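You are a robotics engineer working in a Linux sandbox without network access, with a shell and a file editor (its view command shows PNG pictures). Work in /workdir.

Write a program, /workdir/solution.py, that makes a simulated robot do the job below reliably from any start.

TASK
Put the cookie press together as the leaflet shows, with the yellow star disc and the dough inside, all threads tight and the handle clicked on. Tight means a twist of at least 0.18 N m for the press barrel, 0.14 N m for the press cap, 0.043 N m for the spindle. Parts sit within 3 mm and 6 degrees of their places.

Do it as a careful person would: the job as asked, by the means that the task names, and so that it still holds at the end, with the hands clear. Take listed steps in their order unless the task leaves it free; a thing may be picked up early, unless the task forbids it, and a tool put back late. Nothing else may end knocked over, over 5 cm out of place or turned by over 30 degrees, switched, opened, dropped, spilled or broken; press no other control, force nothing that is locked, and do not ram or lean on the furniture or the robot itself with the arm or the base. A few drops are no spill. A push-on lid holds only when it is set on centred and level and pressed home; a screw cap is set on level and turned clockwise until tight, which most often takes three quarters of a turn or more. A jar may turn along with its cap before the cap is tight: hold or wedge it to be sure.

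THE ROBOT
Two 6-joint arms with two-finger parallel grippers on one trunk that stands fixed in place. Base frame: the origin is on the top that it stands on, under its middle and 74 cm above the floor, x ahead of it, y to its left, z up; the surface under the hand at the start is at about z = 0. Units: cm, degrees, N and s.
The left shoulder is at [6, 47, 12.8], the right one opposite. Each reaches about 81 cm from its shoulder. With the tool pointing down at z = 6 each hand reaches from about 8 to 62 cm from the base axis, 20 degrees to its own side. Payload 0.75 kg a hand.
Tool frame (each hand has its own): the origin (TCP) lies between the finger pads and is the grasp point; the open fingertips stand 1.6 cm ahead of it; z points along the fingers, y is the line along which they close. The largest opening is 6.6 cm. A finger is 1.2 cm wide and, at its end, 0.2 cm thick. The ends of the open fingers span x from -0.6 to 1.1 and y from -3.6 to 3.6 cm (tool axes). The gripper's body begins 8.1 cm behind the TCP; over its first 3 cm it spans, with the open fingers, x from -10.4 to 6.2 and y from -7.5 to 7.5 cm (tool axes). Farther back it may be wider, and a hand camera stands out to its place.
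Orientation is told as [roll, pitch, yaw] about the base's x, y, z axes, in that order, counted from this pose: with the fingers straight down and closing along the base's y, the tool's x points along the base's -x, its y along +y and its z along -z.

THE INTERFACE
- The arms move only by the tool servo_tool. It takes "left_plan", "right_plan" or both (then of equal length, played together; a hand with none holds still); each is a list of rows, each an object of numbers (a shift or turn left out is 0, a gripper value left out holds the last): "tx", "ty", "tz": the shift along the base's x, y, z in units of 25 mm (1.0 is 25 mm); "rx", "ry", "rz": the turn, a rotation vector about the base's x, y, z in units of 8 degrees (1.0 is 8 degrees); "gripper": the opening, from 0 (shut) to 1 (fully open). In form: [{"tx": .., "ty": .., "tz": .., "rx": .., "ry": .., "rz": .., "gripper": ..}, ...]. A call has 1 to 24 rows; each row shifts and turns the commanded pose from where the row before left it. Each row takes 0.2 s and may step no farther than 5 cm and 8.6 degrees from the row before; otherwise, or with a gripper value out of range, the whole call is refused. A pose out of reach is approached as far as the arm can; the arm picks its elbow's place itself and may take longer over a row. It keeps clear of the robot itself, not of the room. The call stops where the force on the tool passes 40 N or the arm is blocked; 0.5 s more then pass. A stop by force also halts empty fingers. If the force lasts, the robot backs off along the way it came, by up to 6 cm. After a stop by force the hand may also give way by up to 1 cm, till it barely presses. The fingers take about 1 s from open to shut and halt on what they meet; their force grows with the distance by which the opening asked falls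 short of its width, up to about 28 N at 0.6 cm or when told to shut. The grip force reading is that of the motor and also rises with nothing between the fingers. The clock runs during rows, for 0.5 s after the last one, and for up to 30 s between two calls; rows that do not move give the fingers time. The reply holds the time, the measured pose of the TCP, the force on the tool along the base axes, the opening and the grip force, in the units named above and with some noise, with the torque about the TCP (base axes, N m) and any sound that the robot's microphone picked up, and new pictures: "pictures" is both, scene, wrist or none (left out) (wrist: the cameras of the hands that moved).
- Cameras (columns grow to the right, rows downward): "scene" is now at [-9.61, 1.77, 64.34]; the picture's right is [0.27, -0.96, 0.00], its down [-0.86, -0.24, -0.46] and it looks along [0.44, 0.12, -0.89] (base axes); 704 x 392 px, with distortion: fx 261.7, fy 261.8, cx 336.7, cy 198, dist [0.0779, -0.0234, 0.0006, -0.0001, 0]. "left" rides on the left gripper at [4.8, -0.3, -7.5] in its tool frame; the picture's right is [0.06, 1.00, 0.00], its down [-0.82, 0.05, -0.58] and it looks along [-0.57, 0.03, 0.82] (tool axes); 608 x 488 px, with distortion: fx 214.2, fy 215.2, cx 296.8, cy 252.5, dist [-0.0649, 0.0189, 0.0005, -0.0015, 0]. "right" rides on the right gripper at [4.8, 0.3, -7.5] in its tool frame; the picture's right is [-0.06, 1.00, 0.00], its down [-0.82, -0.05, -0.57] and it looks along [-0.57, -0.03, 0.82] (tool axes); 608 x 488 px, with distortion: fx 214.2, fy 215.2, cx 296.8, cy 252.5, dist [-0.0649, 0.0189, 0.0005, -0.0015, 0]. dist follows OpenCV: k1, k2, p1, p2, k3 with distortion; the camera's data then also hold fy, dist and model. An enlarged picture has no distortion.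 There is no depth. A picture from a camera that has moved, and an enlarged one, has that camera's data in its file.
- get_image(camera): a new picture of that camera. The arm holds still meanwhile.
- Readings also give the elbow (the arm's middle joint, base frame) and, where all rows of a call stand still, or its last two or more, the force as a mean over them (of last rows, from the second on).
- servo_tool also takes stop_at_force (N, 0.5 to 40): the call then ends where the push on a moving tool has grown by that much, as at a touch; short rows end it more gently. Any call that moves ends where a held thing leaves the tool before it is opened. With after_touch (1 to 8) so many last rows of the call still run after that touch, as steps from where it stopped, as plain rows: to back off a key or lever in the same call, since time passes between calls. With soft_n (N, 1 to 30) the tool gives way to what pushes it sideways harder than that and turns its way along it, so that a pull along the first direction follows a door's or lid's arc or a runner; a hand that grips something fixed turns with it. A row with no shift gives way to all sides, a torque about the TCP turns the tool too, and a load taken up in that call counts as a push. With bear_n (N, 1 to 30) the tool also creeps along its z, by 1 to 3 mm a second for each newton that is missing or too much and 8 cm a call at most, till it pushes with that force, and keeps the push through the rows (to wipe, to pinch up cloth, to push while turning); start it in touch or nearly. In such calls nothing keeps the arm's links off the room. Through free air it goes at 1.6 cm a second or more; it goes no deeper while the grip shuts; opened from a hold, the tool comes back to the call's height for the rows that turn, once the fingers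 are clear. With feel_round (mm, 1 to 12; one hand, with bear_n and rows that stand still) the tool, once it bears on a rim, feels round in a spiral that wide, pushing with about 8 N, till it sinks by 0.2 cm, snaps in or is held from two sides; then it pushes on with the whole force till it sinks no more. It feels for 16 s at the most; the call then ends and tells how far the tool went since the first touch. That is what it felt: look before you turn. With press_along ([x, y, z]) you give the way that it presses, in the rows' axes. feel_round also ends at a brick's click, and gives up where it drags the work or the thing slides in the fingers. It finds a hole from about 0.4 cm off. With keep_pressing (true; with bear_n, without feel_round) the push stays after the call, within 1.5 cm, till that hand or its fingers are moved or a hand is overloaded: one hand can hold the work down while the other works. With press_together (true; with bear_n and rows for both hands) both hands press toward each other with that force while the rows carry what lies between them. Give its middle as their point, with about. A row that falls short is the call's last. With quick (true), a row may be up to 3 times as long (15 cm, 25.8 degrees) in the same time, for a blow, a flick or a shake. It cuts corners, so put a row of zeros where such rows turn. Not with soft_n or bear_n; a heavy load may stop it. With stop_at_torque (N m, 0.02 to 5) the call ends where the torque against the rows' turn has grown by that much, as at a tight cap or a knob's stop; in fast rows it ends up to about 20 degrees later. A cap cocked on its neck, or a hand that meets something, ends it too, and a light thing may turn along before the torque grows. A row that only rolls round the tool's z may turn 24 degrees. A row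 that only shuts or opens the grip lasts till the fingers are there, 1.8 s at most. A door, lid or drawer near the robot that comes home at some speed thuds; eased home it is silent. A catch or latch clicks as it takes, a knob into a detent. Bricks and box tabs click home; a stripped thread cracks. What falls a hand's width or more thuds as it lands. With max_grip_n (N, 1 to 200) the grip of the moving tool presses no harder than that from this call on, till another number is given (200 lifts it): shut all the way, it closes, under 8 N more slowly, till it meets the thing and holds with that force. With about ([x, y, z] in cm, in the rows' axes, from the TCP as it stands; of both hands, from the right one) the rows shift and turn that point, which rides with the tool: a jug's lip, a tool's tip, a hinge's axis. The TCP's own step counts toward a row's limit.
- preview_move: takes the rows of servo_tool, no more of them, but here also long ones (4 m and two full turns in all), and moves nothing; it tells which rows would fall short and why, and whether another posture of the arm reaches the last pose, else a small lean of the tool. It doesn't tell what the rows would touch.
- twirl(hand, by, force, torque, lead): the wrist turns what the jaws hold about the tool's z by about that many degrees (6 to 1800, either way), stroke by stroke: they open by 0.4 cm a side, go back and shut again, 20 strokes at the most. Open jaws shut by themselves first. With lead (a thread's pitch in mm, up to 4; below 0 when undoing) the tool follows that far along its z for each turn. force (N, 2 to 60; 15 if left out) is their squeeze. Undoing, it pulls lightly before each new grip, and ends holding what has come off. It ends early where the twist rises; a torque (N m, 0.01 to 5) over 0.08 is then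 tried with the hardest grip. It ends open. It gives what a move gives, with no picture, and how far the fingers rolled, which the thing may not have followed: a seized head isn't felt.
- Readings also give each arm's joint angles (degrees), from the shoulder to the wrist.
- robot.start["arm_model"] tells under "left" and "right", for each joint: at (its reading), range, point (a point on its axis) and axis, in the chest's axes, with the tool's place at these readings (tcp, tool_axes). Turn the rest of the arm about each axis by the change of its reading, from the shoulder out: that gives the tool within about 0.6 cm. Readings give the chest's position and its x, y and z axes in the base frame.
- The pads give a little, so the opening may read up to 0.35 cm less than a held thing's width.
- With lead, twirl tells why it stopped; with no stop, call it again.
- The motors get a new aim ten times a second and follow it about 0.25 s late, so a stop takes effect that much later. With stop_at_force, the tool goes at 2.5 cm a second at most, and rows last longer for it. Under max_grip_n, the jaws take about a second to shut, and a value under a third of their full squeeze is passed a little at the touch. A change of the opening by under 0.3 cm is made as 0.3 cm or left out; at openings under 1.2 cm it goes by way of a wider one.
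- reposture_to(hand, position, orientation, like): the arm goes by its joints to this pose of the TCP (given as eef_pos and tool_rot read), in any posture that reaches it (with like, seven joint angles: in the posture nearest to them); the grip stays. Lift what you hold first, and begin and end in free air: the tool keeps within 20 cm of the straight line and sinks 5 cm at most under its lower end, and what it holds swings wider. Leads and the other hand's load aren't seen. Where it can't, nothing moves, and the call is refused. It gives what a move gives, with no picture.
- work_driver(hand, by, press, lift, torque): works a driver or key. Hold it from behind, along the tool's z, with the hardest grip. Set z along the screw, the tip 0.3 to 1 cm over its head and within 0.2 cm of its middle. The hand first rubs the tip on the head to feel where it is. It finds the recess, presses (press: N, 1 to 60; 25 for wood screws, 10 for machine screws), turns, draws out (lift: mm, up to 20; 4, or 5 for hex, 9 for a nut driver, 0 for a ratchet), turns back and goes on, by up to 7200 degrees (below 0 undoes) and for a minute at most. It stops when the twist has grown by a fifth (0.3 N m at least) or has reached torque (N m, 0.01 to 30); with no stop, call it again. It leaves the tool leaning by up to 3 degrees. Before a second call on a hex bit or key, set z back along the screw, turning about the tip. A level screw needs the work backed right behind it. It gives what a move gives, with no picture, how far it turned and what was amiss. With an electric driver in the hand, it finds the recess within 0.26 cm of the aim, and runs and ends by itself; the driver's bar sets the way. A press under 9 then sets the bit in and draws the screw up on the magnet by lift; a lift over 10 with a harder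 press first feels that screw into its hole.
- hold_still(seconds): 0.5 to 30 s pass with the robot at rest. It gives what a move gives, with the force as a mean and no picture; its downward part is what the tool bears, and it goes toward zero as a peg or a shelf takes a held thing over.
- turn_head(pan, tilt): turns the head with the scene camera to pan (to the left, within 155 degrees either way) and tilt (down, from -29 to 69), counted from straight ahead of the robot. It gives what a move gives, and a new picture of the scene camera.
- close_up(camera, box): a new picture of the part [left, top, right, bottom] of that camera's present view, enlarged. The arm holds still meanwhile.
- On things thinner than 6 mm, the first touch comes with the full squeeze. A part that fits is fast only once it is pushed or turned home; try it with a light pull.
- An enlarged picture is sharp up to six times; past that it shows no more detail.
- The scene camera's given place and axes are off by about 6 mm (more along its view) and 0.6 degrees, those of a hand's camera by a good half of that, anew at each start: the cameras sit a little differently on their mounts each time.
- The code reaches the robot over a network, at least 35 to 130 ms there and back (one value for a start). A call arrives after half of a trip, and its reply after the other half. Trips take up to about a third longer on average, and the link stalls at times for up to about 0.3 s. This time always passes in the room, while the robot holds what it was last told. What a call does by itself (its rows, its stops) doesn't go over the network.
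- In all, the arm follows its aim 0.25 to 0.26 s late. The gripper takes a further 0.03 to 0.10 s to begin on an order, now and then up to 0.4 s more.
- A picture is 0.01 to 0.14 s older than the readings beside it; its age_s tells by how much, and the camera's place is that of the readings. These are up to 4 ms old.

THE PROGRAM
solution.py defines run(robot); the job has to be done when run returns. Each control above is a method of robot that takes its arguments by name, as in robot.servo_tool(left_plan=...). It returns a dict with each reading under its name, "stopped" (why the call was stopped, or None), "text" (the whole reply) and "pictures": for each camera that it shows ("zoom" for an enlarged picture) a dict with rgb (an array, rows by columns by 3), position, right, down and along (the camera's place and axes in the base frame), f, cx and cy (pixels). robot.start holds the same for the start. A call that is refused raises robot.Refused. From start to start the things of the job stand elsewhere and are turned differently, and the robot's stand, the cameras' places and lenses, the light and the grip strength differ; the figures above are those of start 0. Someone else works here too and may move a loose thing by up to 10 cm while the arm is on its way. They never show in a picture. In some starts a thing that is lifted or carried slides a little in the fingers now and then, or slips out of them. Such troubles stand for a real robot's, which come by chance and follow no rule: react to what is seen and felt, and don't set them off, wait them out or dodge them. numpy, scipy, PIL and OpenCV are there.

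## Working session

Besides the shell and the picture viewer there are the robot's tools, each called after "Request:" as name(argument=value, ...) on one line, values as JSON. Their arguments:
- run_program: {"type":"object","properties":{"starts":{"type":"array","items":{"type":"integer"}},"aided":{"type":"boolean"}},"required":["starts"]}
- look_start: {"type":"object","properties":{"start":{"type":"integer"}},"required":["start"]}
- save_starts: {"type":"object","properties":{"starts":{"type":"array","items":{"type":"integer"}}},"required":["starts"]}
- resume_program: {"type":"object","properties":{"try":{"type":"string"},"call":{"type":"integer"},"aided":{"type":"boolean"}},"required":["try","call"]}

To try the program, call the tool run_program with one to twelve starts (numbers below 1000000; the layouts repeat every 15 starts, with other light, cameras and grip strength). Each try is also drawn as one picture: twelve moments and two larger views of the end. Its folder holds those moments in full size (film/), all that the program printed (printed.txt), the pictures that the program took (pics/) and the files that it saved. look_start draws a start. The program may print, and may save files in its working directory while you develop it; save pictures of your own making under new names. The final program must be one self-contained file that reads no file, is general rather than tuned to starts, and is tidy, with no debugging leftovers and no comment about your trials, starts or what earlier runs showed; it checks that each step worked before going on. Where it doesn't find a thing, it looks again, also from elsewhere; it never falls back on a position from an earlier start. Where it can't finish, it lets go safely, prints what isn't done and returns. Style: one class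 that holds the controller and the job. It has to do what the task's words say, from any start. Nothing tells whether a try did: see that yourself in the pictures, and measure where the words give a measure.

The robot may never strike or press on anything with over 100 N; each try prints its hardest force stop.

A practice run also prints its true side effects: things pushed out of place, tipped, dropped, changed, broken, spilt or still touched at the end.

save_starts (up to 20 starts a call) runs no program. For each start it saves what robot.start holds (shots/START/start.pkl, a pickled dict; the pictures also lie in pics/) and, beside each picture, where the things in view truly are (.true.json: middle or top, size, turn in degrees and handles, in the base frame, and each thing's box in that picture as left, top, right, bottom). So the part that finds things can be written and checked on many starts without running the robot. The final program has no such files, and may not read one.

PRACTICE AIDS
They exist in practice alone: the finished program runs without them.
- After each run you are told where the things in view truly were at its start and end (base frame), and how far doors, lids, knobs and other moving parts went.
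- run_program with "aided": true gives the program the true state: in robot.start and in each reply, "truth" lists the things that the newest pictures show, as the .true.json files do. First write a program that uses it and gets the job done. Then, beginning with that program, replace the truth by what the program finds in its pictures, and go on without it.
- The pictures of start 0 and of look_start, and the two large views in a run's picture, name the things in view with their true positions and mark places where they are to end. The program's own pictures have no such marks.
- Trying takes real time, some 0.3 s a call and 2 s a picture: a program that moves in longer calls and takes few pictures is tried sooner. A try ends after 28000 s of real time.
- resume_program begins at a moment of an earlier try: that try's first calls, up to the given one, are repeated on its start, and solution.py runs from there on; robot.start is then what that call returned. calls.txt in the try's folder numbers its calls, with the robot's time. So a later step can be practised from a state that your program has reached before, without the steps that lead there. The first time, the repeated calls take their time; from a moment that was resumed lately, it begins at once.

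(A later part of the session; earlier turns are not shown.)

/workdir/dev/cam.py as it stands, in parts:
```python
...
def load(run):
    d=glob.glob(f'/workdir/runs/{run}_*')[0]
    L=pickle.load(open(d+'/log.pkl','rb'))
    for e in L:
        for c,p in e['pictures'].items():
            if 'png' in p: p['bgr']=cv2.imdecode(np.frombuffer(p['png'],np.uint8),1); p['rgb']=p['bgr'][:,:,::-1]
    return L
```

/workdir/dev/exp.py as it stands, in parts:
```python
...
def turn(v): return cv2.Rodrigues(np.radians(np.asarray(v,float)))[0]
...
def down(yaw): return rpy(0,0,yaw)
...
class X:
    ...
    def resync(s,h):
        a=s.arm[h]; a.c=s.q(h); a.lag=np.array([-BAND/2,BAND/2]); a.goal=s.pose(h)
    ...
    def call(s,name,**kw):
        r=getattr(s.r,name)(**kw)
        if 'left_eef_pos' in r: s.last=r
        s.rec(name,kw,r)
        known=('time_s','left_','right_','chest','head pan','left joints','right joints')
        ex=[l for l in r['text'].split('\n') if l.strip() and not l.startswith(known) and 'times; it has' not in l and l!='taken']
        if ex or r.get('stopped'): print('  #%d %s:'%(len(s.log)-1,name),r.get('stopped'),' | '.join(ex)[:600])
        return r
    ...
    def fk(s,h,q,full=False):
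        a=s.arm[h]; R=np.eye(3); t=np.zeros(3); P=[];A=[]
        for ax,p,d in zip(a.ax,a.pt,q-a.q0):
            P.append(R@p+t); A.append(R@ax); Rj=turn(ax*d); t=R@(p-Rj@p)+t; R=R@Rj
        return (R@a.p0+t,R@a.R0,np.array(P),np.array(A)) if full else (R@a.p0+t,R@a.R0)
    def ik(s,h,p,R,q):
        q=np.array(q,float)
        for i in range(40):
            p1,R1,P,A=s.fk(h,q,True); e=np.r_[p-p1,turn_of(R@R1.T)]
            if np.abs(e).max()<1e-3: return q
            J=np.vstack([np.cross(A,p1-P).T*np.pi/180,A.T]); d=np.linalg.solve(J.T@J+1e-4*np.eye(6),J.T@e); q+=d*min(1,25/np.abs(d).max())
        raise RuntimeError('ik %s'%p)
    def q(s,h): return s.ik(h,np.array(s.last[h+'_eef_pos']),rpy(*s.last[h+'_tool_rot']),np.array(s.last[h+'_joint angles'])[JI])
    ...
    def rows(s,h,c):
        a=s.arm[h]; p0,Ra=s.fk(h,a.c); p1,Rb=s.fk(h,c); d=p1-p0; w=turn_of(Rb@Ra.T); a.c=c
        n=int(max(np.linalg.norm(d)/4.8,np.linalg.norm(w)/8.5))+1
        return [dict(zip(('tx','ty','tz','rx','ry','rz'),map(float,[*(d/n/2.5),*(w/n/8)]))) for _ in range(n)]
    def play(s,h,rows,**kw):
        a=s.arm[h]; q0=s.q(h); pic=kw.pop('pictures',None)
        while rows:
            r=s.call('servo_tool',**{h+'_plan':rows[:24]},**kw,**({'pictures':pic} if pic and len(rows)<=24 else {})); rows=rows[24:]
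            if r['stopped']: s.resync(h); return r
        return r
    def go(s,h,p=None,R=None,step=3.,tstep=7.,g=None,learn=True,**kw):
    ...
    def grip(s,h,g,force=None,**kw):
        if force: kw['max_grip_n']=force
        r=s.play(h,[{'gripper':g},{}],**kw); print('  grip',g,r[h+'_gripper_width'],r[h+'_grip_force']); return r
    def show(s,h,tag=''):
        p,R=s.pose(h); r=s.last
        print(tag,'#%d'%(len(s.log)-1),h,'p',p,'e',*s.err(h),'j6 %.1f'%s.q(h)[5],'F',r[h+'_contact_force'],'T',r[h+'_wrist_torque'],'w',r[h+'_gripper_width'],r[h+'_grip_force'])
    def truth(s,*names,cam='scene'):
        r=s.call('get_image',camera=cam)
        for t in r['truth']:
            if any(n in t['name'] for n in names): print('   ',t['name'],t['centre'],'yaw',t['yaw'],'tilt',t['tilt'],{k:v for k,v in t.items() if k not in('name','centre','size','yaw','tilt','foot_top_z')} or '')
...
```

```bash
cd /workdir; cat dev/fit0.py; cat dev/cam.py; cat dev/mont.py; cat dev/zs.py; tail -60 solution.py
```

```text
from cam import *
from scipy import ndimage as ndi
def bil(im,uv):
    sh=uv.shape[:-1]; m=uv.reshape(-1,2).astype(np.float32); n=len(m); W=4096; pad=(-n)%W
    m=np.concatenate([m,np.zeros((pad,2),np.float32)]).reshape(-1,W,2)
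    o=cv2.remap(im,m[...,0],m[...,1],cv2.INTER_LINEAR,borderMode=cv2.BORDER_REPLICATE)
    return o.reshape(-1,*im.shape[2:])[:n].reshape(*sh,*im.shape[2:])
def inpoly(prof,r,z):
    ins=np.zeros(r.shape,bool)
    for (r1,z1),(r2,z2) in zip(prof,np.roll(prof,-1,0)):
        if z1!=z2: ins^=((z1>z)!=(z2>z))&(r<(r2-r1)*(z-z1)/(z2-z1)+r1)
    return ins
def hidden(prof,P,C,eps=0.15):
    d=C-P; d/=np.linalg.norm(d,axis=1)[:,None]
    t=eps+np.linspace(0,1,50)**1.5*12
    Q=P[:,None]+t[None,:,None]*d[:,None]
    return inpoly(prof,np.hypot(Q[...,0],Q[...,1])+0.0,Q[...,2]).any(1)
D0=dict(rf=4.0,zf=0.1,zn=1.1,rn=2.9,ri=2.65,zl=1.1,rh=1.9,hr=2.7, pr=2.1,pz=1.2,pk=0.85,ph=2.7, cr=2.92,cz=1.6,cb=1.1,ci=0.7,ch=2.6,
        bz=0.8,br=1.5,bi=0.75,sc0=7.6,sc1=9.6,sr=0.8,sp=0.4,st=10.8,dr=2.45,sa=5.6,sz=0.7)
def shapes(d):
    g=lambda *k:[d[x] for x in k]
    return {
 'press foot ring':([(d['rf'],0),(d['rf'],d['zf']),(d['rn'],d['zn']),(d['rn'],d['hr']),(d['ri'],d['hr']),(2.53,2.5),(2.53,d['zl']),(d['rh'],d['zl']),(d['rh'],0.9),(2.6,0.9),(3.6,0)],[1,2,3,4,7],[2]),
 'piston':([(d['pr'],0),(d['pr'],d['pz']),(d['pk'],d['pz']),(d['pk'],d['ph']),(0,d['ph']),(0,0)],[0,1,2,3],[0,2]),
 'press cap':([(d['cr'],0),(d['cr'],d['cz']),(d['cb'],d['cz']),(d['cb'],d['ch']),(d['ci'],d['ch']),(d['ci'],0)],[0,1,2,3,4],[0,2]),
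 'spindle':([(3,0),(3,d['bz']),(d['br'],d['bz']),(d['br'],3.6),(d['bi'],3.6),(d['bi'],2),(0.58,2),(0.58,d['sc0']),(d['sr'],d['sc0']),(d['sr'],d['sc1']),(d['sp'],d['sc1']),(d['sp'],d['st']),(0,d['st']),(0,0)],[0,1,3,4,8,9,11],[0,2,8,10]),
 'star disc':([(d['dr'],2.2),(d['dr'],2.6),(0,2.6),(0,2.2)],[0,1],[]),
 'flower disc':([(d['dr'],2.2),(d['dr'],2.6),(0,2.6),(0,2.2)],[0,1],[]),
 'ribbon disc':([(d['dr'],2.2),(d['dr'],2.6),(0,2.6),(0,2.2)],[0,1],[]),
 'dough saucer':([(d['sa']-.3,0),(d['sa'],d['sz']),(0,d['sz']),(0,0)],[1],[]),
 'dough log':([(2,0.2),(2,7.0),(0,7.0),(0,0.2)],[],[0]),
}
def pts(shape,C,n=40):
    prof,cs,ws=shape; prof=np.array(prof,float); P=[];T=[]
    a=np.linspace(0,2*np.pi,n,endpoint=False)
    for k in cs:
        r,z=prof[k]; P.append(np.c_[r*np.cos(a),r*np.sin(a),z+0*a]); T.append(np.c_[-np.sin(a),np.cos(a),0*a])
    for k in ws:
        r,z0=prof[k]; z1=prof[k+1][1]; b=np.arctan2(C[1],C[0]); c=np.arccos(min(0.999,r/np.hypot(C[0],C[1])))
        z=z0+(z1-z0)*np.linspace(.15,.85,6)
        for s in(-1,1): P.append(np.c_[r*np.cos(b+s*c)+0*z,r*np.sin(b+s*c)+0*z,z]); T.append(np.tile([0,0,1.],(6,1)))
    return np.vstack(P),np.vstack(T)
class V:
    def __init__(s,p):
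        s.p=p; im=p['rgb'].astype(np.float32); s.lum=im.mean(2); im=np.sqrt(im+8)
        s.im=cv2.GaussianBlur(im,(0,0),0.8)
        s.dark=cv2.dilate(cv2.morphologyEx((s.lum<0.42*np.percentile(s.lum,70)).astype(np.uint8)*(np.ptp(p['rgb'],axis=2)<18).astype(np.uint8),cv2.MORPH_OPEN,np.ones((9,9))),np.ones((9,9))).astype(np.float32)
        if 'dist' not in p: s.dark*=0
        s.H,s.W=s.lum.shape
class Group:
    """pictures from one camera pose"""
    def __init__(s,pics,truth): s.v=[V(p) for p in pics]; s.C0=np.array(pics[0]['position']); s.R0=camR(pics[0]); s.x=np.zeros(6); s.T=truth
    def pose(s,x): return s.C0+x[:3], rv(x[3:])@s.R0
    def model(s,x,d,off=None):
        C,R=s.pose(x); P=[];T=[];O=[]
        for k,(nm,sh) in enumerate(shapes(d).items()):
            if nm not in s.T: continue
            c=np.array([*s.T[nm][:2],0.]); 
            if off is not None: c[:2]+=off[k]
            p,t=pts(sh,C-c); P.append(p+c);T.append(t);O+= [nm]*len(p)
        return np.vstack(P),np.vstack(T),np.array(O)
    def visible(s,x,d):
        C,R=s.pose(x); P,T,O=s.model(x,d); vis=((P-C)@R[:,2])>3
        for nm,sh in shapes(d).items():
            if nm not in s.T: continue
            c=np.array([*s.T[nm][:2],0.]); pr=np.array(sh[0],float); pr=pr.copy()
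            m=(O==nm); vis[m]&=~hidden(pr*[0.99,1],P[m]-c,C-c)
        return vis
    def uvn(s,v,x,d,off=None):
        C,R=s.pose(x); P,T,O=s.model(x,d,off); uv=proj(v.p,P,C,R); t=proj(v.p,P+0.01*T,C,R)-uv; t/=np.linalg.norm(t,axis=1)[:,None]+1e-12
        q=(P-C)@R; ok=(np.hypot(q[:,0],q[:,1])<2*q[:,2])&(uv[:,0]>4)&(uv[:,0]<v.W-5)&(uv[:,1]>4)&(uv[:,1]<v.H-5)
        return uv,np.c_[-t[:,1],t[:,0]],ok
    def coarse(s,d):
        v=s.v[0]; vis=s.visible(s.x,d); best=[]
        g=cv2.GaussianBlur(v.im,(0,0),1.2); gx=cv2.Sobel(g,-1,1,0)/8; gy=cv2.Sobel(g,-1,0,1)/8
        gx*=(1-v.dark)[...,None]; gy*=(1-v.dark)[...,None]
        C,R=s.pose(s.x); P,T,O=s.model(s.x,d); uv,n,ok=s.uvn(v,s.x,d); m=vis&ok; P=P[m][::2]; n=n[m][::2]
        def sc(x):
            C,R=s.pose(x); uv=proj(v.p,P,C,R)
            return np.minimum(np.linalg.norm(bil(gx,uv)*n[:,:1]+bil(gy,uv)*n[:,1:],axis=1),0.5).sum()
        rng=np.random.default_rng(0); sig=np.array([.5,.5,.5,2.5,2.5,2.5]); mu=s.x.copy()
        X=mu+rng.normal(size=(1500,6))*sig
        for it in range(10):
            S=np.array([sc(x) for x in X]); E=X[np.argsort(-S)[:15]]
            sig=sig*0.7; X=np.vstack([E,np.repeat(E,20,0)+rng.normal(size=(300,6))*sig*0.5])
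        s.x=E[0]
    def match(s,d,reach,off=None):
        vis=s.visible(s.x,d); M=[]
        for v in s.v:
            uv,n,ok=s.uvn(v,s.x,d,off); r=reach*(1 if 'dist' in v.p else (v.p['f']/214)**0.7)
            ok&=vis&(bil(v.dark,uv)<0.1); idx=np.nonzero(ok)[0]
            if len(idx)==0: M.append((idx,uv[idx],n[idx],np.zeros(0))); continue
            k=np.arange(-np.ceil(r)-1,np.ceil(r)+1.01,0.5); q=uv[idx,None]+k[None,:,None]*n[idx,None]
            pr=bil(v.im,q); G=np.linalg.norm(pr[:,2:]-pr[:,:-2],axis=2); k=k[1:-1]
            pk=np.zeros_like(G); pk[:,1:-1]=(G[:,1:-1]>=G[:,2:])&(G[:,1:-1]>=G[:,:-2])
            W=pk*np.minimum(G,1.0)*np.exp(-.5*(k/(0.6*r))**2); j=np.clip(W.argmax(1),1,len(k)-2); i=np.arange(len(idx))
            a,b,c=G[i,j-1],G[i,j],G[i,j+1]; o=k[j]+0.5*np.clip(0.5*(a-c)/(a-2*b+c-1e-9),-1,1)
            w=np.minimum(b/0.5,1)*(W[i,j]>0.1)
            M.append((idx,uv[idx]+o[:,None]*n[idx],n[idx],w))
        s.M=M
    def res(s,x,d,off=None):
        C,R=s.pose(x); P,T,O=s.model(x,d,off)
        return np.concatenate([((proj(v.p,P[idx],C,R)-uv)*n).sum(1)*w for v,(idx,uv,n,w) in zip(s.v,s.M)])
    def refine(s,d,off=None,reaches=(5,4,3,2,2)):
        for r in reaches:
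            s.match(d,r,off); o=least_squares(lambda x:s.res(x,d,off),s.x,loss='cauchy',f_scale=0.7,max_nfev=10); s.x=o.x
        s.rms=np.median(np.abs(o.fun[o.fun!=0])); s.n=(o.fun!=0).sum(); s.sd=np.sqrt(np.diag(np.linalg.pinv(o.jac.T@o.jac)))*0.5
    def draw(s,k,d,off=None):
        v=s.v[k]; uv,n,ok=s.uvn(v,s.x,d,off); im=v.p['bgr'].copy()
        for u in uv[ok&s.visible(s.x,d)]: cv2.circle(im,(int(round(u[0]*16)),int(round(u[1]*16))),12,(0,255,0),-1,cv2.LINE_AA,4)
        return im
def truth(L):
    T={}
    for e in L:
        for t in e.get('truth',[]): T[t['name']]=t['centre']
    return T
def groups(L):
    T=truth(L); G=[]
    for i,e in enumerate(L):
        for c,p in e['pictures'].items():
            if c=='zoom': G[-1][2].append(p)
            elif i>0: G.append((i,c,[p]))
    return [(i,c,Group(p,T)) for i,c,p in G]
import numpy as np, pickle, glob, json, cv2
from scipy.spatial.transform import Rotation as Rot
from scipy.optimize import least_squares
from base import *
def camR(p): 
    M=np.array([p['right'],p['down'],p['along']],float).T
    u,_,vt=np.linalg.svd(M); return u@vt
def proj(p,P,C=None,R=None):
    C=np.array(p['position']) if C is None else C; R=camR(p) if R is None else R
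    q=(P-C)@R; x=q[...,0]/q[...,2]; y=q[...,1]/q[...,2]
    if 'dist' in p:
        k1,k2,p1,p2,k3=p['dist']; r2=x*x+y*y; d=1+k1*r2+k2*r2**2+k3*r2**3
        x,y=x*d+2*p1*x*y+p2*(r2+2*x*x), y*d+p1*(r2+2*y*y)+2*p2*x*y
    return np.stack([p['f']*x+p['cx'],p.get('fy',p['f'])*y+p['cy']],-1)
def circ(r,z,n=72):
    a=np.linspace(0,2*np.pi,n,endpoint=False); return np.stack([r*np.cos(a),r*np.sin(a),z+0*a],1)
def load(run):
    d=glob.glob(f'/workdir/runs/{run}_*')[0]
    L=pickle.load(open(d+'/log.pkl','rb'))
    for e in L:
        for c,p in e['pictures'].items():
            if 'png' in p: p['bgr']=cv2.imdecode(np.frombuffer(p['png'],np.uint8),1); p['rgb']=p['bgr'][:,:,::-1]
    return L
import sys,numpy as np,cv2
def mont(files,out,cols=3,scale=1.0,label=True):
    ims=[]
    for f in files:
        im=cv2.imread(f) if isinstance(f,str) else f
        im=cv2.resize(im,None,fx=scale,fy=scale,interpolation=cv2.INTER_AREA if scale<1 else cv2.INTER_CUBIC)
        if label and isinstance(f,str): cv2.putText(im,f.split('/')[-1][:-4],(4,14),0,0.5,(0,255,255),1)
        ims.append(im)
    H=max(i.shape[0] for i in ims); W=max(i.shape[1] for i in ims)
    rows=(len(ims)+cols-1)//cols
    M=np.zeros((rows*H,cols*W,3),np.uint8)
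    for k,i in enumerate(ims): M[k//cols*H:k//cols*H+i.shape[0],k%cols*W:k%cols*W+i.shape[1]]=i
    cv2.imwrite(out,M)
if __name__=='__main__':
    mont(sys.argv[3:],'/workdir/pics/m.png',int(sys.argv[1]),float(sys.argv[2]))
from cam import *
from mont import mont
import sys
L=load(sys.argv[1]); cols=int(sys.argv[2]); sc=float(sys.argv[3]); sel=sys.argv[4:]
ims=[]
for i,e in enumerate(L):
    for c,p in e['pictures'].items():
        if (not sel and c=='zoom') or str(i) in sel or c in sel:
            im=p['bgr'].astype(float); im=np.clip(im*135/np.percentile(im,70),0,255).astype(np.uint8); cv2.putText(im,str(i),(5,25),0,.8,(0,255,255),2); ims.append(im)
mont(ims,'../pics/m.png',cols,sc)
    def err(s,h):
        p,R=s.pose(h); g=s.arm[h].goal; return p-g[0],turn_of(R@g[1].T)
    def settle(s,h,p=None,R=None,tol=0.06,n=8,**kw):
        s.go(h,p,R,**kw)
        for i in range(n):
            e,w=s.err(h)
            if np.linalg.norm(e)<tol and np.linalg.norm(w)<tol*8: break
            s.go(h)
        print('  settle',h,s.arm[h].goal[0],'n',i,*s.err(h))
    def grip(s,h,g,force=None,**kw):
        if force: kw['max_grip_n']=force
        r=s.play(h,[{'gripper':g},{}],**kw); print('  grip',g,r[h+'_gripper_width'],r[h+'_grip_force']); return r
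    def show(s,h,tag=''):
        p,R=s.pose(h); r=s.last
        print(tag,'#%d'%(len(s.log)-1),h,'p',p,'e',*s.err(h),'j6 %.1f'%s.q(h)[5],'F',r[h+'_contact_force'],'T',r[h+'_wrist_torque'],'w',r[h+'_gripper_width'],r[h+'_grip_force'])
    def truth(s,*names,cam='scene'):
        r=s.call('get_image',camera=cam)
        for t in r['truth']:
            if any(n in t['name'] for n in names): print('   ',t['name'],t['centre'],'yaw',t['yaw'],'tilt',t['tilt'],{k:v for k,v in t.items() if k not in('name','centre','size','yaw','tilt','foot_top_z')} or '')
    def at(s,n): return np.array(s.T[n]['centre'],float)
    def zoom(s,cam,P,size):
        p=s.call('get_image',camera=cam)['pictures'][cam]
        q=(np.array(P)-p['position'])@np.array([p['right'],p['down'],p['along']]).T
        x,y=q[:2]/q[2]; r2=x*x+y*y; d=1+p['dist'][0]*r2+p['dist'][1]*r2*r2
        u,v=p['f']*x*d+p['cx'],p['f']*y*d+p['cy']; h=size/2*p['f']/q[2]; H,W=p['rgb'].shape[:2]
        return s.call('close_up',camera=cam,box=[int(b) for b in (max(0,u-h),max(0,v-h),min(W,u+h),min(H,v+h))])
def frame(z,x):
    z=np.array(z,float); z/=np.linalg.norm(z); x=np.array(x,float); x-=z*(x@z); x/=np.linalg.norm(x); return np.c_[x,np.cross(z,x),z]
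def run(robot):
    x=X(robot)
    try: job(x)
    finally: x.save()
ARM_MODEL={'left': {'at': [10.22, -16.58, 0.0, 93.43, -0.11, 103.99, 10.17], 'range': [[-175.0, 175.0], [-104.0, 70.0], [0.0, 0.0], [2.0, 178.0], [-175.0, 175.0], [-105.0, 126.0], [-175.0, 175.0]], 'point': [[6.0, 47.0, -4.8], [6.0, 47.0, 0.0], [6.0, 47.0, 0.0], [3.19, 47.51, 30.46], [22.36, 44.05, 35.0], [31.94, 42.32, 37.28], [31.8, 42.37, 26.8]], 'axis': [[0.0, 0.0, -1.0], [0.1773, 0.9841, 0.0], [0.0, 0.0, 0.0], [0.1773, 0.9841, 0.0], [-0.9584, 0.1727, -0.2274], [0.1769, 0.9842, 0.0019], [0.0142, -0.0045, 0.9999]], 'slides': [False, False, False, False, False, False, False], 'tcp': [31.67, 42.41, 17.3], 'tool_axes': [[-0.9999, -0.0004, 0.0134], [-0.0004, 1.0, 0.0045], [-0.0134, 0.0045, -0.9999]]}, 'right': {'at': [0.14, -3.83, 0.0, 99.3, -0.09, 85.41, 0.13], 'range': [[-175.0, 175.0], [-104.0, 70.0], [0.0, 0.0], [2.0, 178.0], [-175.0, 175.0], [-105.0, 126.0], [-175.0, 175.0]], 'point': [[6.0, -47.0, -4.8], [6.0, -47.0, 0.0], [6.0, -47.0, 0.0], [9.94, -46.99, 30.33], [29.85, -46.94, 28.43], [39.8, -46.92, 27.47], [39.64, -46.94, 17.0]], 'axis': [[0.0, 0.0, 1.0], [-0.0024, 1.0, 0.0], [0.0, 0.0, 0.0], [-0.0024, 1.0, 0.0], [0.9954, 0.0024, -0.0954], [-0.0025, 1.0, -0.0016], [-0.0154, -0.0016, -0.9999]], 'slides': [False, False, False, False, False, False, False], 'tcp': [39.5, -46.95, 7.5], 'tool_axes': [[-0.9999, 0.0005, 0.0146], [0.0005, 1.0, -0.0017], [-0.0146, -0.0016, -0.9999]]}}
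def job(x):
    h='left'; x.truth('barrel','star'); ring=x.at('press foot ring'); b=x.at('press barrel')
    x.go(h,(ring[0],ring[1],14),g=1)
    a=np.array([np.cos(np.radians(9)),np.sin(np.radians(9)),0]); al=np.radians(45)
    Rg=frame(-UP*np.cos(al)+a*np.sin(al),-UP)
    x.go(h,(b[0],b[1],14),down(9)); 
    x.go(h,(b[0],b[1]+1,10),down(-90)); x.zoom(h,b+a*4.5,8); x.zoom(h,b-a*4.5,8)
    x.go(h,(b[0],b[1],14),down(9)); 
    x.go(h,b-Rg[:,2]*4+UP*6,Rg); x.show(h); print(x.q(h))
    x.go(h,b+UP*4); x.zoom(h,b,14); x.creep(h,b+UP*0.2,step=1)
    x.grip(h,0,28); x.truth('barrel'); x.zoom(h,b,14)
    x.go(h,b+UP*9)
    Rv=turn(np.cross(a,-UP)*90)@Rg
    x.go(h,b+UP*10,Rv); x.truth('barrel'); x.show(h); print(x.q(h)); x.zoom(h,b+UP*5,14)
    x.go(h,(b[0],b[1],7)); x.creep(h,(b[0],b[1],5.2)); x.truth('barrel'); x.show(h)
    x.grip(h,1); x.truth('barrel')
    x.go(h,np.array((b[0],b[1],5.2))-Rv[:,2]*6); x.go(h,x.arm[h].goal[0]+UP*8); x.go(h,(b[0],b[1],17),down(-30)); x.truth('barrel'); x.zoom(h,(b[0],b[1],8),14)
    b=x.at('press barrel')
    x.go(h,(b[0],b[1],13),down(-30)); x.creep(h,(b[0],b[1],9.5),step=1); x.grip(h,0,200); x.truth('barrel')
    x.go(h,(b[0],b[1],15)); x.go(h,(ring[0],ring[1],15),down(80)); x.go(h,(ring[0],ring[1],13.5)); x.truth('barrel'); x.show(h)
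    o=x.at('press barrel')-x.pose(h)[0]; print(o)
    x.creep(h,(ring[0]-o[0],ring[1]-o[1],12.3)); x.truth('barrel','ring')
    for z in (12.0,11.7,11.4):
        x.nudge(h,np.array((ring[0]-o[0],ring[1]-o[1],z)),x.arm[h].goal[1]); x.show(h); x.truth('barrel','ring')
    print('MARK',len(x.log)-1)
    for i in range(8):
        x.call('servo_tool',left_plan=[{'rz':-0.8}]*6,bear_n=6); x.resync(h); x.show(h); x.truth('barrel','ring')
```

```bash
cd /workdir; tail -20 runs/011_start0/calls.txt | cut -c1-200; tail -30 runs/011_start0/printed.txt | cut -c1-250; ls runs/011_start0
```

```text
92 92.3 s servo_tool
93 92.4 s get_image
94 93.2 s servo_tool
95 93.2 s get_image
96 95.0 s servo_tool
97 95.1 s get_image
98 96.9 s servo_tool
99 97.0 s get_image
100 98.8 s servo_tool
101 98.9 s get_image
102 100.8 s servo_tool
103 100.9 s get_image
104 102.7 s servo_tool
105 102.8 s get_image
106 104.6 s servo_tool
107 104.6 s get_image
108 106.4 s servo_tool
109 106.5 s get_image
110 108.5 s servo_tool
111 108.6 s get_image
    press foot ring [16.4, 6.2, 1.4] yaw -104.0 tilt 0 
    press barrel [16.4, 6.2, 7.6] yaw 113.0 tilt 0 
 #74 left p [16.35  6.08 12.24] e [ 0.06 -0.14  0.84] [-1.25 -0.24 -0.04] j6 157.3 F [1.1, -3.4, 29.1] T [0.34, 0.14, 0.01] w 4.83 28.0
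    press foot ring [16.4, 6.2, 1.4] yaw -104.0 tilt 0 
    press barrel [16.4, 6.2, 7.6] yaw 113.0 tilt 0 
MARK 75
 #76 left p [16.23  6.27 12.21] e [0. 0. 0.] [0. 0. 0.] j6 119.3 F [-0.7, 0.6, 11.5] T [-0.15, -0.16, 0.07] w 4.83 28.2
    press foot ring [16.3, 6.4, 1.4] yaw -106.0 tilt 0 
    press barrel [16.3, 6.4, 7.6] yaw 75.0 tilt 0 
 #78 left p [16.29  6.33 12.19] e [0. 0. 0.] [0. 0. 0.] j6 81.3 F [0.1, 1.6, 11.5] T [-0.23, -0.06, 0.06] w 4.83 27.4
    press foot ring [16.4, 6.4, 1.4] yaw -107.0 tilt 0 
    press barrel [16.4, 6.3, 7.6] yaw 37.0 tilt 0 
 #80 left p [16.46  6.26 12.15] e [0. 0. 0.] [0. 0. 0.] j6 43.1 F [2.7, -7.2, 13.3] T [-0.06, 0.22, 0.01] w 4.83 27.2
    press foot ring [16.6, 6.2, 1.4] yaw -111.0 tilt 0 
    press barrel [16.6, 6.2, 7.6] yaw -2.0 tilt 0 
 #82 left p [16.5   6.26 12.13] e [0. 0. 0.] [0. 0. 0.] j6 4.7 F [3.0, -8.0, 14.0] T [0.13, 0.26, 0.04] w 4.83 26.9
    press foot ring [16.7, 6.1, 1.4] yaw -112.0 tilt 1 
    press barrel [16.6, 6.1, 7.6] yaw -40.0 tilt 1 
 #84 left p [16.54  6.28 12.12] e [0. 0. 0.] [0. 0. 0.] j6 -33.7 F [0.5, -0.5, 6.6] T [-0.35, 0.01, 0.03] w 4.83 27.3
    press foot ring [16.6, 6.1, 1.4] yaw -113.0 tilt 1 
    press barrel [16.6, 6.1, 7.6] yaw -78.0 tilt 1 
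 #86 left p [16.62  6.26 12.1 ] e [0. 0. 0.] [0. 0. 0.] j6 -72.3 F [2.0, -5.1, 7.4] T [-0.18, 0.06, 0.04] w 4.83 27.7
    press foot ring [16.6, 6.1, 1.4] yaw -113.0 tilt 1 
    press barrel [16.5, 6.2, 7.5] yaw -117.0 tilt 1 
 #88 left p [16.53  6.29 12.07] e [0. 0. 0.] [0. 0. 0.] j6 -111.3 F [1.1, -2.5, 9.6] T [0.25, 0.06, 0.0] w 4.83 28.1
    press foot ring [16.5, 6.2, 1.4] yaw -114.0 tilt 1 
    press barrel [16.4, 6.2, 7.5] yaw -155.0 tilt 1 
 #90 left p [16.5   6.3  12.03] e [0. 0. 0.] [0. 0. 0.] j6 -149.8 F [0.3, 1.7, 6.2] T [0.11, -0.08, 0.04] w 4.83 27.8
    press foot ring [16.4, 6.3, 1.4] yaw -114.0 tilt 1 
    press barrel [16.4, 6.3, 7.4] yaw 166.0 tilt 1 
calls.txt
film
film.png
log.pkl
pics
printed.txt
solution.py
```

View /workdir/start0/pics/000_scene.png

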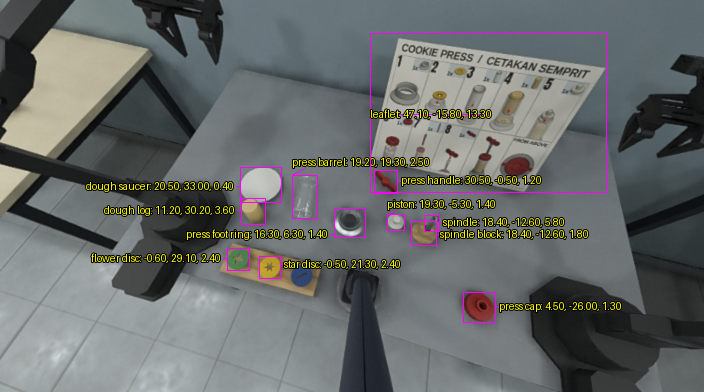

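```bash
cd /workdir; cat dev/exp.py > solution.py; cat >> solution.py <<'EOF'
def roll(x,h,deg,step=20,**kw):
    n=int(abs(deg)/step+.999); R=x.fk(h,x.q(h))[1]; w=R[:,2]*deg/n/8
    r=x.call('servo_tool',**{h+'_plan':[dict(rx=w[0],ry=w[1],rz=w[2])]*n},**kw); x.resync(h); return r
def job(x):
    h='left'; x.truth('barrel','ring'); x.show(h)
    for k in range(3):
        x.grip(h,1); x.show(h)
        roll(x,h,-(160-x.q(h)[5])); x.show(h); x.truth('barrel','ring')
        x.grip(h,0,200); x.show(h); x.truth('barrel','ring')
        for i in range(8):
            r=roll(x,h,39,step=6.5,bear_n=12,stop_at_torque=0.2); x.show(h); x.truth('barrel','ring')
            if r['stopped']: return
EOF
```

```text
(no output)
```

Request:
resume_program(try="011_start0", call=111, aided=true)

```text
start 0: the program ran to its end; ended at 180 s after 64 calls; force stops 0; side effects: none; picture: runs/012_start0/film.png
truly, at the start (base frame, cm): press foot ring middle [16.3, 6.3, 1.4], turned -105.0 degrees; star disc middle [-0.5, 21.3, 2.4], turned -69.0 degrees; dough log middle [11.2, 30.2, 3.6], turned -85.0 degrees; piston middle [19.3, -5.3, 1.4], turned -88.0 degrees; press barrel middle [19.2, 19.3, 2.5], turned -171.0 degrees; press cap middle [4.5, -26.0, 1.3], turned -122.0 degrees; spindle middle [18.4, -12.6, 5.8], turned -94.0 degrees; press handle middle [30.5, -0.5, 1.2], turned -127.0 degrees; dough saucer middle [20.5, 33.0, 0.4], turned -90.0 degrees; leaflet middle [47.1, -15.8, 13.3], turned -90.0 degrees; flower disc middle [-0.6, 29.1, 2.4], turned -89.0 degrees; spindle block middle [18.4, -12.6, 1.8], turned -94.0 degrees
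truly, at the end (base frame, cm): press foot ring middle [17.3, 16.9, 1.4], turned 80.0 degrees; star disc middle [17.3, 16.8, 1.6], turned -153.0 degrees; dough log middle [11.2, 30.2, 3.6], turned -85.0 degrees; piston middle [19.3, -5.3, 1.4], turned -88.0 degrees; press barrel middle [17.3, 16.9, 7.0], turned -69.0 degrees; press cap middle [4.5, -26.0, 1.3], turned -122.0 degrees; spindle middle [18.4, -12.6, 5.8], turned -94.0 degrees; press handle middle [30.5, -0.5, 1.2], turned -127.0 degrees; spindle block middle [18.4, -12.6, 1.8], turned -94.0 degrees; ribbon disc middle [-0.3, 13.5, 2.4], turned -49.0 degrees; disc board middle [-0.5, 21.3, 1.1], turned -89.0 degrees; dough saucer middle [20.5, 33.0, 0.4], turned -90.0 degrees; flower disc middle [-0.6, 29.1, 2.4], turned -89.0 degrees; leaflet middle [47.1, -15.8, 13.3], turned -90.0 degrees
that pose from this posture; short by 0.0 cm and 4.0 degrees)
  grip 1 6.54 0.0
 #44 left p [16.87  5.54  8.07] e [ 0.   -0.    0.01] [ 0.06 -0.07 -0.08] j6 -144.1 F [-0.8, 1.7, 0.6] T [-0.1, 0.02, 0.0] w 6.54 0.0
 #45 left p [16.55  6.43  6.19] e [0. 0. 0.] [0. 0. 0.] j6 159.6 F [1.7, -8.6, 1.2] T [0.22, 0.14, 0.1] w 6.54 0.1
    press foot ring [15.6, 16.0, 1.4] yaw 70.0 tilt 0 
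    press barrel [15.6, 16.0, 7.0] yaw -80.0 tilt 0 
  grip 0 0.0 19.6
 #47 left p [16.55  6.52  6.06] e [-0.    0.09 -0.13] [-0.03 -0.1   0.2 ] j6 160.0 F [1.3, -8.1, -1.3] T [0.21, 0.07, 0.07] w 0.0 19.6
    press foot ring [15.6, 16.0, 1.4] yaw 70.0 tilt 0 
    press barrel [15.6, 16.0, 7.0] yaw -80.0 tilt 0 
 #49 left p [16.85  6.    3.93] e [0. 0. 0.] [0. 0. 0.] j6 120.5 F [0.6, -2.7, 4.3] T [0.29, -0.08, 0.0] w 0.0 19.8
    press foot ring [15.6, 16.0, 1.4] yaw 70.0 tilt 0 
    press barrel [15.6, 16.0, 7.0] yaw -80.0 tilt 0 
 #51 left p [17.    5.64  1.72] e [0. 0. 0.] [0. 0. 0.] j6 81.3 F [-3.2, 4.4, 18.2] T [0.39, 0.14, -0.04] w 0.0 19.7
    press foot ring [17.3, 16.9, 1.4] yaw 80.0 tilt 0 
    press barrel [17.3, 16.9, 7.0] yaw -69.0 tilt 0 
 #53 left p [16.74  5.23  1.75] e [0. 0. 0.] [0. 0. 0.] j6 42.7 F [-3.4, 4.2, 11.9] T [0.14, 0.22, 0.17] w 0.0 20.1
    press foot ring [17.3, 16.9, 1.4] yaw 80.0 tilt 0 
    press barrel [17.3, 16.9, 7.0] yaw -69.0 tilt 0 
 #55 left p [16.33  4.94  1.72] e [0. 0. 0.] [0. 0. 0.] j6 4.4 F [-4.5, -3.8, 17.8] T [0.39, 0.26, 0.25] w 0.0 19.9
    press foot ring [17.3, 16.9, 1.4] yaw 80.0 tilt 0 
    press barrel [17.3, 16.9, 7.0] yaw -69.0 tilt 0 
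 #57 left p [15.94  5.04  1.61] e [0. 0. 0.] [0. 0. 0.] j6 -33.6 F [-5.7, -3.2, 14.6] T [0.35, 0.18, 0.23] w 0.0 19.6
    press foot ring [17.3, 16.9, 1.4] yaw 80.0 tilt 0 
    press barrel [17.3, 16.9, 7.0] yaw -69.0 tilt 0 
 #59 left p [16.02  4.98  1.61] e [0. 0. 0.] [0. 0. 0.] j6 -72.7 F [-4.1, -3.7, 11.7] T [0.2, 0.17, 0.09] w 0.0 19.5
    press foot ring [17.3, 16.9, 1.4] yaw 80.0 tilt 0 
    press barrel [17.3, 16.9, 7.0] yaw -69.0 tilt 0 
 #61 left p [16.12  4.9   1.64] e [0. 0. 0.] [0. 0. 0.] j6 -111.0 F [-5.2, -1.1, 10.9] T [0.22, -0.01, 0.02] w 0.0 19.6
    press foot ring [17.3, 16.9, 1.4] yaw 80.0 tilt 0 
    press barrel [17.3, 16.9, 7.0] yaw -69.0 tilt 0 
 #63 left p [16.07  4.8   1.6 ] e [0. 0. 0.] [0. 0. 0.] j6 -148.7 F [-3.9, -5.7, 14.7] T [0.23, 0.2, 0.19] w 0.0 19.8
    press foot ring [17.3, 16.9, 1.4] yaw 80.0 tilt 0 
    press barrel [17.3, 16.9, 7.0] yaw -69.0 tilt 0
```

```bash
cd /workdir; head -75 runs/012_start0/printed.txt | cut -c1-260
```

```text
    press foot ring [16.5, 6.3, 1.4] yaw -104.0 tilt 0 
    press barrel [16.5, 6.3, 7.4] yaw 168.0 tilt 0 
 #1 left p [16.42  6.4  11.7 ] e [0. 0. 0.] [0. 0. 0.] j6 -149.8 F [-1.4, 4.2, 6.3] T [-0.54, -0.12, 0.08] w 4.83 27.3
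  grip 1 6.6 0.1
 #2 left p [16.41  6.41 11.7 ] e [-0.01  0.01 -0.  ] [ 0.  0. -0.] j6 -149.8 F [-0.9, -0.1, -1.1] T [-0.13, -0.01, 0.03] w 6.6 0.1
 #3 left p [16.3   6.64 11.1 ] e [0. 0. 0.] [0. 0. 0.] j6 159.1 F [-1.1, 4.7, -1.5] T [-0.2, -0.09, 0.0] w 6.6 0.0
    press foot ring [16.5, 6.3, 1.4] yaw -104.0 tilt 0 
    press barrel [16.5, 6.3, 7.4] yaw 168.0 tilt 0 
  grip 0 4.89 28.0
 #5 left p [16.3   6.65 11.1 ] e [0.   0.01 0.  ] [ 0.1  -0.01  0.4 ] j6 159.5 F [-0.3, 3.7, 0.3] T [-0.02, 0.05, -0.02] w 4.89 28.0
    press foot ring [16.2, 6.4, 1.4] yaw -104.0 tilt 0 
    press barrel [16.2, 6.4, 7.4] yaw 168.0 tilt 0 
 #7 left p [16.33  6.35 11.03] e [0. 0. 0.] [0. 0. 0.] j6 121.1 F [-1.0, 2.4, 10.1] T [0.3, 0.11, 0.04] w 4.89 28.2
    press foot ring [16.1, 6.1, 1.4] yaw -109.0 tilt 0 
    press barrel [16.1, 6.1, 7.4] yaw 129.0 tilt 0 
 #9 left p [16.41  6.2  11.  ] e [0. 0. 0.] [0. 0. 0.] j6 81.7 F [-0.7, 4.3, 12.1] T [0.09, 0.0, 0.07] w 4.89 27.5
    press foot ring [16.1, 6.1, 1.4] yaw -109.0 tilt 0 
    press barrel [16.1, 6.2, 7.3] yaw 90.0 tilt 0 
 #11 left p [16.34  6.03 10.96] e [0. 0. 0.] [0. 0. 0.] j6 43.7 F [2.3, -7.2, 18.0] T [0.19, 0.39, 0.07] w 4.89 28.0
    press foot ring [16.1, 6.1, 1.4] yaw -109.0 tilt 0 
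    press barrel [16.1, 6.1, 7.3] yaw 51.0 tilt 0 
 #13 left p [16.21  5.95 10.87] e [0. 0. 0.] [0. 0. 0.] j6 5.0 F [2.3, -9.6, 16.2] T [0.28, 0.44, 0.06] w 4.89 27.7
    press foot ring [16.1, 6.1, 1.4] yaw -109.0 tilt 0 
    press barrel [16.1, 6.1, 7.3] yaw 11.0 tilt 0 
 #15 left p [16.04  5.96 10.75] e [0. 0. 0.] [0. 0. 0.] j6 -33.2 F [0.6, -7.6, 17.8] T [0.41, 0.5, 0.06] w 4.89 27.8
    press foot ring [16.1, 6.2, 1.4] yaw -109.0 tilt 0 
    press barrel [16.1, 6.2, 7.2] yaw -28.0 tilt 0 
 #17 left p [15.86  6.08 10.69] e [0. 0. 0.] [0. 0. 0.] j6 -72.1 F [-0.4, -8.3, 16.4] T [0.66, 0.25, 0.06] w 4.89 28.2
    press foot ring [16.1, 6.2, 1.4] yaw -109.0 tilt 0 
    press barrel [16.1, 6.2, 7.2] yaw -68.0 tilt 0 
 #19 left p [16.02  6.18 10.59] e [0. 0. 0.] [0. 0. 0.] j6 -110.4 F [-0.4, -2.3, 13.2] T [0.11, 0.23, 0.13] w 4.89 27.5
    press foot ring [16.3, 6.1, 1.4] yaw -111.0 tilt 0 
    press barrel [16.3, 6.1, 7.2] yaw -107.0 tilt 0 
 #21 left p [16.32  6.12 10.47] e [0. 0. 0.] [0. 0. 0.] j6 -148.9 F [0.6, -4.1, 14.9] T [0.0, 0.35, 0.09] w 4.86 27.0
    press foot ring [16.5, 5.9, 1.4] yaw -115.0 tilt 0 
    press barrel [16.5, 5.9, 7.1] yaw -147.0 tilt 0 
  grip 1 6.57 0.1
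 #23 left p [16.33  6.12 10.48] e [0.01 0.   0.01] [ 0.   0.  -0.1] j6 -149.0 F [-0.8, 3.5, -1.5] T [-0.2, -0.01, 0.03] w 6.57 0.1
 #24 left p [16.27  6.76  9.19] e [0. 0. 0.] [0. 0. 0.] j6 159.4 F [-3.0, 10.4, -1.8] T [-0.27, -0.08, -0.03] w 6.57 0.1
    press foot ring [16.5, 5.9, 1.4] yaw -115.0 tilt 0 
    press barrel [16.5, 5.9, 7.1] yaw -147.0 tilt 0 
  grip 0 4.95 28.2
 #26 left p [16.27  6.77  9.18] e [-0.    0.01 -0.01] [ 0.  0. -0.] j6 159.4 F [-1.3, 7.0, 0.5] T [-0.13, -0.01, -0.02] w 4.95 28.2
    press foot ring [16.2, 6.0, 1.4] yaw -115.0 tilt 0 
    press barrel [16.2, 6.0, 7.1] yaw -147.0 tilt 0 
 #28 left p [16.52  6.    9.16] e [0. 0. 0.] [0. 0. 0.] j6 120.7 F [0.2, 1.5, 12.9] T [0.15, 0.13, 0.07] w 4.95 27.8
    press foot ring [16.0, 5.4, 1.4] yaw -124.0 tilt 0 
    press barrel [16.0, 5.4, 7.1] yaw 175.0 tilt 0 
 #30 left p [16.6   5.69  9.15] e [0. 0. 0.] [0. 0. 0.] j6 82.2 F [-0.1, -5.3, 14.5] T [-0.02, 0.17, 0.1] w 4.95 28.4
    press foot ring [15.9, 5.6, 1.4] yaw -125.0 tilt 0 
    press barrel [15.9, 5.6, 7.1] yaw 135.0 tilt 0 
 #32 left p [16.38  5.5   8.98] e [0. 0. 0.] [0. 0. 0.] j6 44.6 F [1.5, -11.5, 16.7] T [0.06, 0.37, 0.06] w 4.92 26.4
    press foot ring [15.9, 5.9, 1.4] yaw -124.0 tilt 0 
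    press barrel [15.9, 5.9, 7.1] yaw 96.0 tilt 0 
 #34 left p [16.24  5.61  8.79] e [0. 0. 0.] [0. 0. 0.] j6 8.3 F [-0.1, -7.5, 14.2] T [-0.23, 0.66, 0.26] w 4.98 28.2
    press foot ring [16.2, 6.2, 1.4] yaw -150.0 tilt 0 
 #36 left p [15.62  5.48  8.69] e [0. 0. 0.] [0. 0. 0.] j6 -30.2 F [-1.4, -7.8, 15.2] T [0.18, 0.7, 0.27] w 5.04 27.8
    press foot ring [16.1, 5.9, 1.4] yaw 170.0 tilt 1 
    press barrel [16.0, 5.9, 7.1] yaw 20.0 tilt 1 
 #38 left p [15.57  5.66  8.61] e [0. 0. 0.] [0. 0. 0.] j6 -68.5 F [-3.0, -4.0, 13.3] T [0.05, 0.41, 0.19] w 5.01 28.2
    press foot ring [16.3, 5.7, 1.4] yaw 128.0 tilt 1 
    press barrel [16.3, 5.8, 7.1] yaw -21.0 tilt 1 
 #40 left p [16.51  5.9   8.26] e [0. 0. 0.] [0. 0. 0.] j6 -106.6 F [-0.8, -1.7, 14.1] T [-0.04, -0.18, 0.22] w 4.95 27.5
    press foot ring [17.3, 5.7, 1.4] yaw 89.0 tilt 0 
    press barrel [17.3, 5.7, 7.0] yaw -60.0 tilt 0 
 #42 left p [16.87  5.54  8.06] e [0. 0. 0.] [0. 0. 0.] j6 -144.1 F [1.6, -6.1, 13.8] T [-0.32, 0.44, 0.29] w 4.95 28.6
    press foot ring [17.5, 4.9, 1.4] yaw 53.0 tilt 1 
    press barrel [17.4, 4.9, 7.1] yaw -96.0 tilt 1 
  #44 servo_tool: None left hand out of reach, approached as far as the arm can: row 1 (row 1: the arm can't take that pose from this posture; short by 0.0 cm and 4.0 degrees)
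  grip 1 6.54 0.0
 #44 left p [16.87  5.54  8.07] e [ 0.   -0.    0.01] [ 0.06 -0.07 -0.08] j6 -144.1 F [-0.8, 1.7, 0.6] T [-0.1, 0.02, 0.0] w 6.54 0.0
 #45 left p [16.55  6.43  6.19] e [0. 0. 0.] [0. 0. 0.] j6 159.6 F [1.7, -8.6, 1.2] T [0.22, 0.14, 0.1] w 6.54 0.1
    press foot ring [15.6, 16.0, 1.4] yaw 70.0 tilt 0 
    press barrel [15.6, 16.0, 7.0] yaw -80.0 tilt 0 
  grip 0 0.0 19.6
```

```bash
cd /workdir/dev; cat > b1.py <<'EOF'
import sys; from cam import load
from exp import *
class Fake: pass
def replay(run,h='left'):
    L=load(run); r=Fake(); r.start=dict(L[0]); r.start['pictures']={}; x=X(r)
    p,R=x.fk(h,x.q(h)); c=x.q(h); out=[]
    for i,e in enumerate(L[1:],1):
        if e['name']!='servo_tool' or h+'_plan' not in e['kw']: continue
        for row in e['kw'][h+'_plan']:
            g=lambda *k:np.array([row.get(a,0) for a in k],float)
            p=p+g('tx','ty','tz')*2.5; R=turn(g('rx','ry','rz')*8)@R; c=x.ik(h,p,R,c)
        x.last=e; m=x.q(h); p1,R1,P,A=x.fk(h,m,True)
        tau=np.cross(A,(p1-P)/100)@np.array(e[h+'_contact_force'])+A@np.array(e[h+'_wrist_torque'])
        out.append((i,c-m,tau,m,'bear_n' in e['kw'],e['stopped']))
    return out
if __name__=='__main__':
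    o=replay('011'); o=[a for a in o if not a[4]]
    lag=np.array([a[1] for a in o]); tau=np.array([a[2] for a in o]); m=np.array([a[3] for a in o])
    for a in o[::3]: print(a[0],a[1],a[2])
    import matplotlib; matplotlib.use('Agg'); import matplotlib.pyplot as plt
    f,ax=plt.subplots(2,3,figsize=(13,8))
    for j in range(6): ax.flat[j].scatter(lag[:,j],tau[:,j],c=np.arange(len(o))); ax.flat[j].grid()
    plt.tight_layout(); plt.savefig('../pics/m.png',dpi=75)
EOF
python3 b1.py
```

```text
2 [-0.33 -1.37 -0.91 -0.03  0.56 -0.01] [-0.34  2.34  1.24 -0.02 -0.49  0.05]
9 [-0.76 -0.83 -0.65  0.68  0.1  -0.55] [ 0.01  1.48  1.88 -0.08  0.09 -0.05]
14 [-0.31 -0.37  0.65 -0.11 -1.04  0.17] [ 0.   -1.1  -1.11 -0.41  0.42  0.03]
17 [-0.93 -0.44  0.47 -0.08 -1.06 -0.22] [ 0.5  -1.   -1.2  -0.3   0.21  0.01]
20 [-0.47 -0.46 -0.37  0.06 -0.7  -0.2 ] [-0.95  0.18  1.19  0.19  0.68  0.01]
26 [-0.94 -1.59 -0.26  0.11 -0.62 -0.51] [ 0.02  1.86  1.44  0.56 -0.79 -0.03]
32 [-0.92  0.69 -0.56  0.39  0.75 -0.4 ] [ 0.1  -0.82 -0.28  0.18  0.65 -0.04]
35 [-0.12  0.63 -0.4   0.34  0.4  -0.05] [-0.12 -0.85 -0.8   0.53  0.37  0.07]
38 [ 0.5   0.95 -0.37 -0.45  0.16  0.04] [-0.07 -2.78 -0.01  0.58  1.76  0.01]
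42 [ 0.97  0.94 -0.1  -0.95 -0.25 -0.11] [-0.27 -0.22 -1.5   0.6  -0.52  0.03]
46 [-0.42 -0.83 -0.07  0.03  0.26 -0.18] [-0.23 -0.07 -3.51  0.02 -2.04  0.07]
52 [-0.47  0.31 -0.12  0.33  0.01 -0.08] [ 0.48 -1.37 -1.45  0.22  0.08 -0.06]
55 [-0.63  0.04 -0.12  0.29  0.3  -0.19] [ 0.3  -1.36 -1.4   0.16  0.07  0.02]
58 [-0.01 -0.78 -0.19  0.25  0.46  0.  ] [ 0.07 -0.07 -3.16 -0.11 -2.15 -0.07]
62 [-0.38 -0.79  0.14  0.36 -0.89 -0.15] [-0.03  0.75  3.49  0.07  2.03 -0.01]
66 [-0.7  -0.97  0.85  0.37 -0.87 -0.26] [-0.26 -1.17 -0.8  -0.02  0.01  0.09]
70 [-0.3  -0.5   1.09  0.36 -1.33 -0.23] [-0.13 -2.57 -2.06  0.02  0.15  0.03]Traceback (most recent call last):
  File "/workdir/dev/b1.py", line 20, in <module>
    import matplotlib; matplotlib.use('Agg'); import matplotlib.pyplot as plt
    ^^^^^^^^^^^^^^^^^
ModuleNotFoundError: No module named 'matplotlib'
```

```bash
cd /workdir; cat dev/exp.py > solution.py; cat >> solution.py <<'EOF'
def tau(x,h):
    e=x.last; p1,R1,P,A=x.fk(h,x.q(h),True)
    return np.cross(A,(p1-P)/100)@np.array(e[h+'_contact_force'])+A@np.array(e[h+'_wrist_torque'])
def jmove(x,h,c,step=5,still=3,**kw):
    a=x.arm[h]; c0=a.c.copy(); n=int(np.abs(c-c0).max()/step)+1; rows=[]
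    for k in range(1,n+1): rows+=x.rows(h,c0+(c-c0)*k/n)
    x.play(h,rows+[{}]*still,**kw)
def job(x):
    h='left'; x.go(h,(18,8,20),down(0)); a=x.arm[h]; c0=a.c.copy()
    def rep(t): print(t,'lag',a.c-x.q(h),'tau',tau(x,h),'F',x.last[h+'_contact_force'],x.last[h+'_wrist_torque'])
    rep('s')
    for k in range(2):
        for s in(1,-1):
            jmove(x,h,c0+s*3*np.ones(6)); rep('all %d'%s)
    for j in range(6):
        for s in(1,-1):
            c=a.c.copy(); c[j]+=3*s; jmove(x,h,c); rep('j%d %d'%(j,s))
    for k in range(2):
        c=a.c.copy(); c[5]+=120; jmove(x,h,c,step=8); rep('roll+')
        c=a.c.copy(); c[5]-=120; jmove(x,h,c,step=8); rep('roll-')
    for k in range(2):
        c=a.c.copy(); c[0]-=30; jmove(x,h,c); rep('waist-')
        c=a.c.copy(); c[0]+=30; jmove(x,h,c); rep('waist+')
    for k in range(3):
        x.call('servo_tool',left_plan=[{}]*3); rep('still')
    x.call('hold_still',seconds=2); rep('hold')
    x.call('hold_still',seconds=2); rep('hold')
EOF
```

```text
(no output)
```

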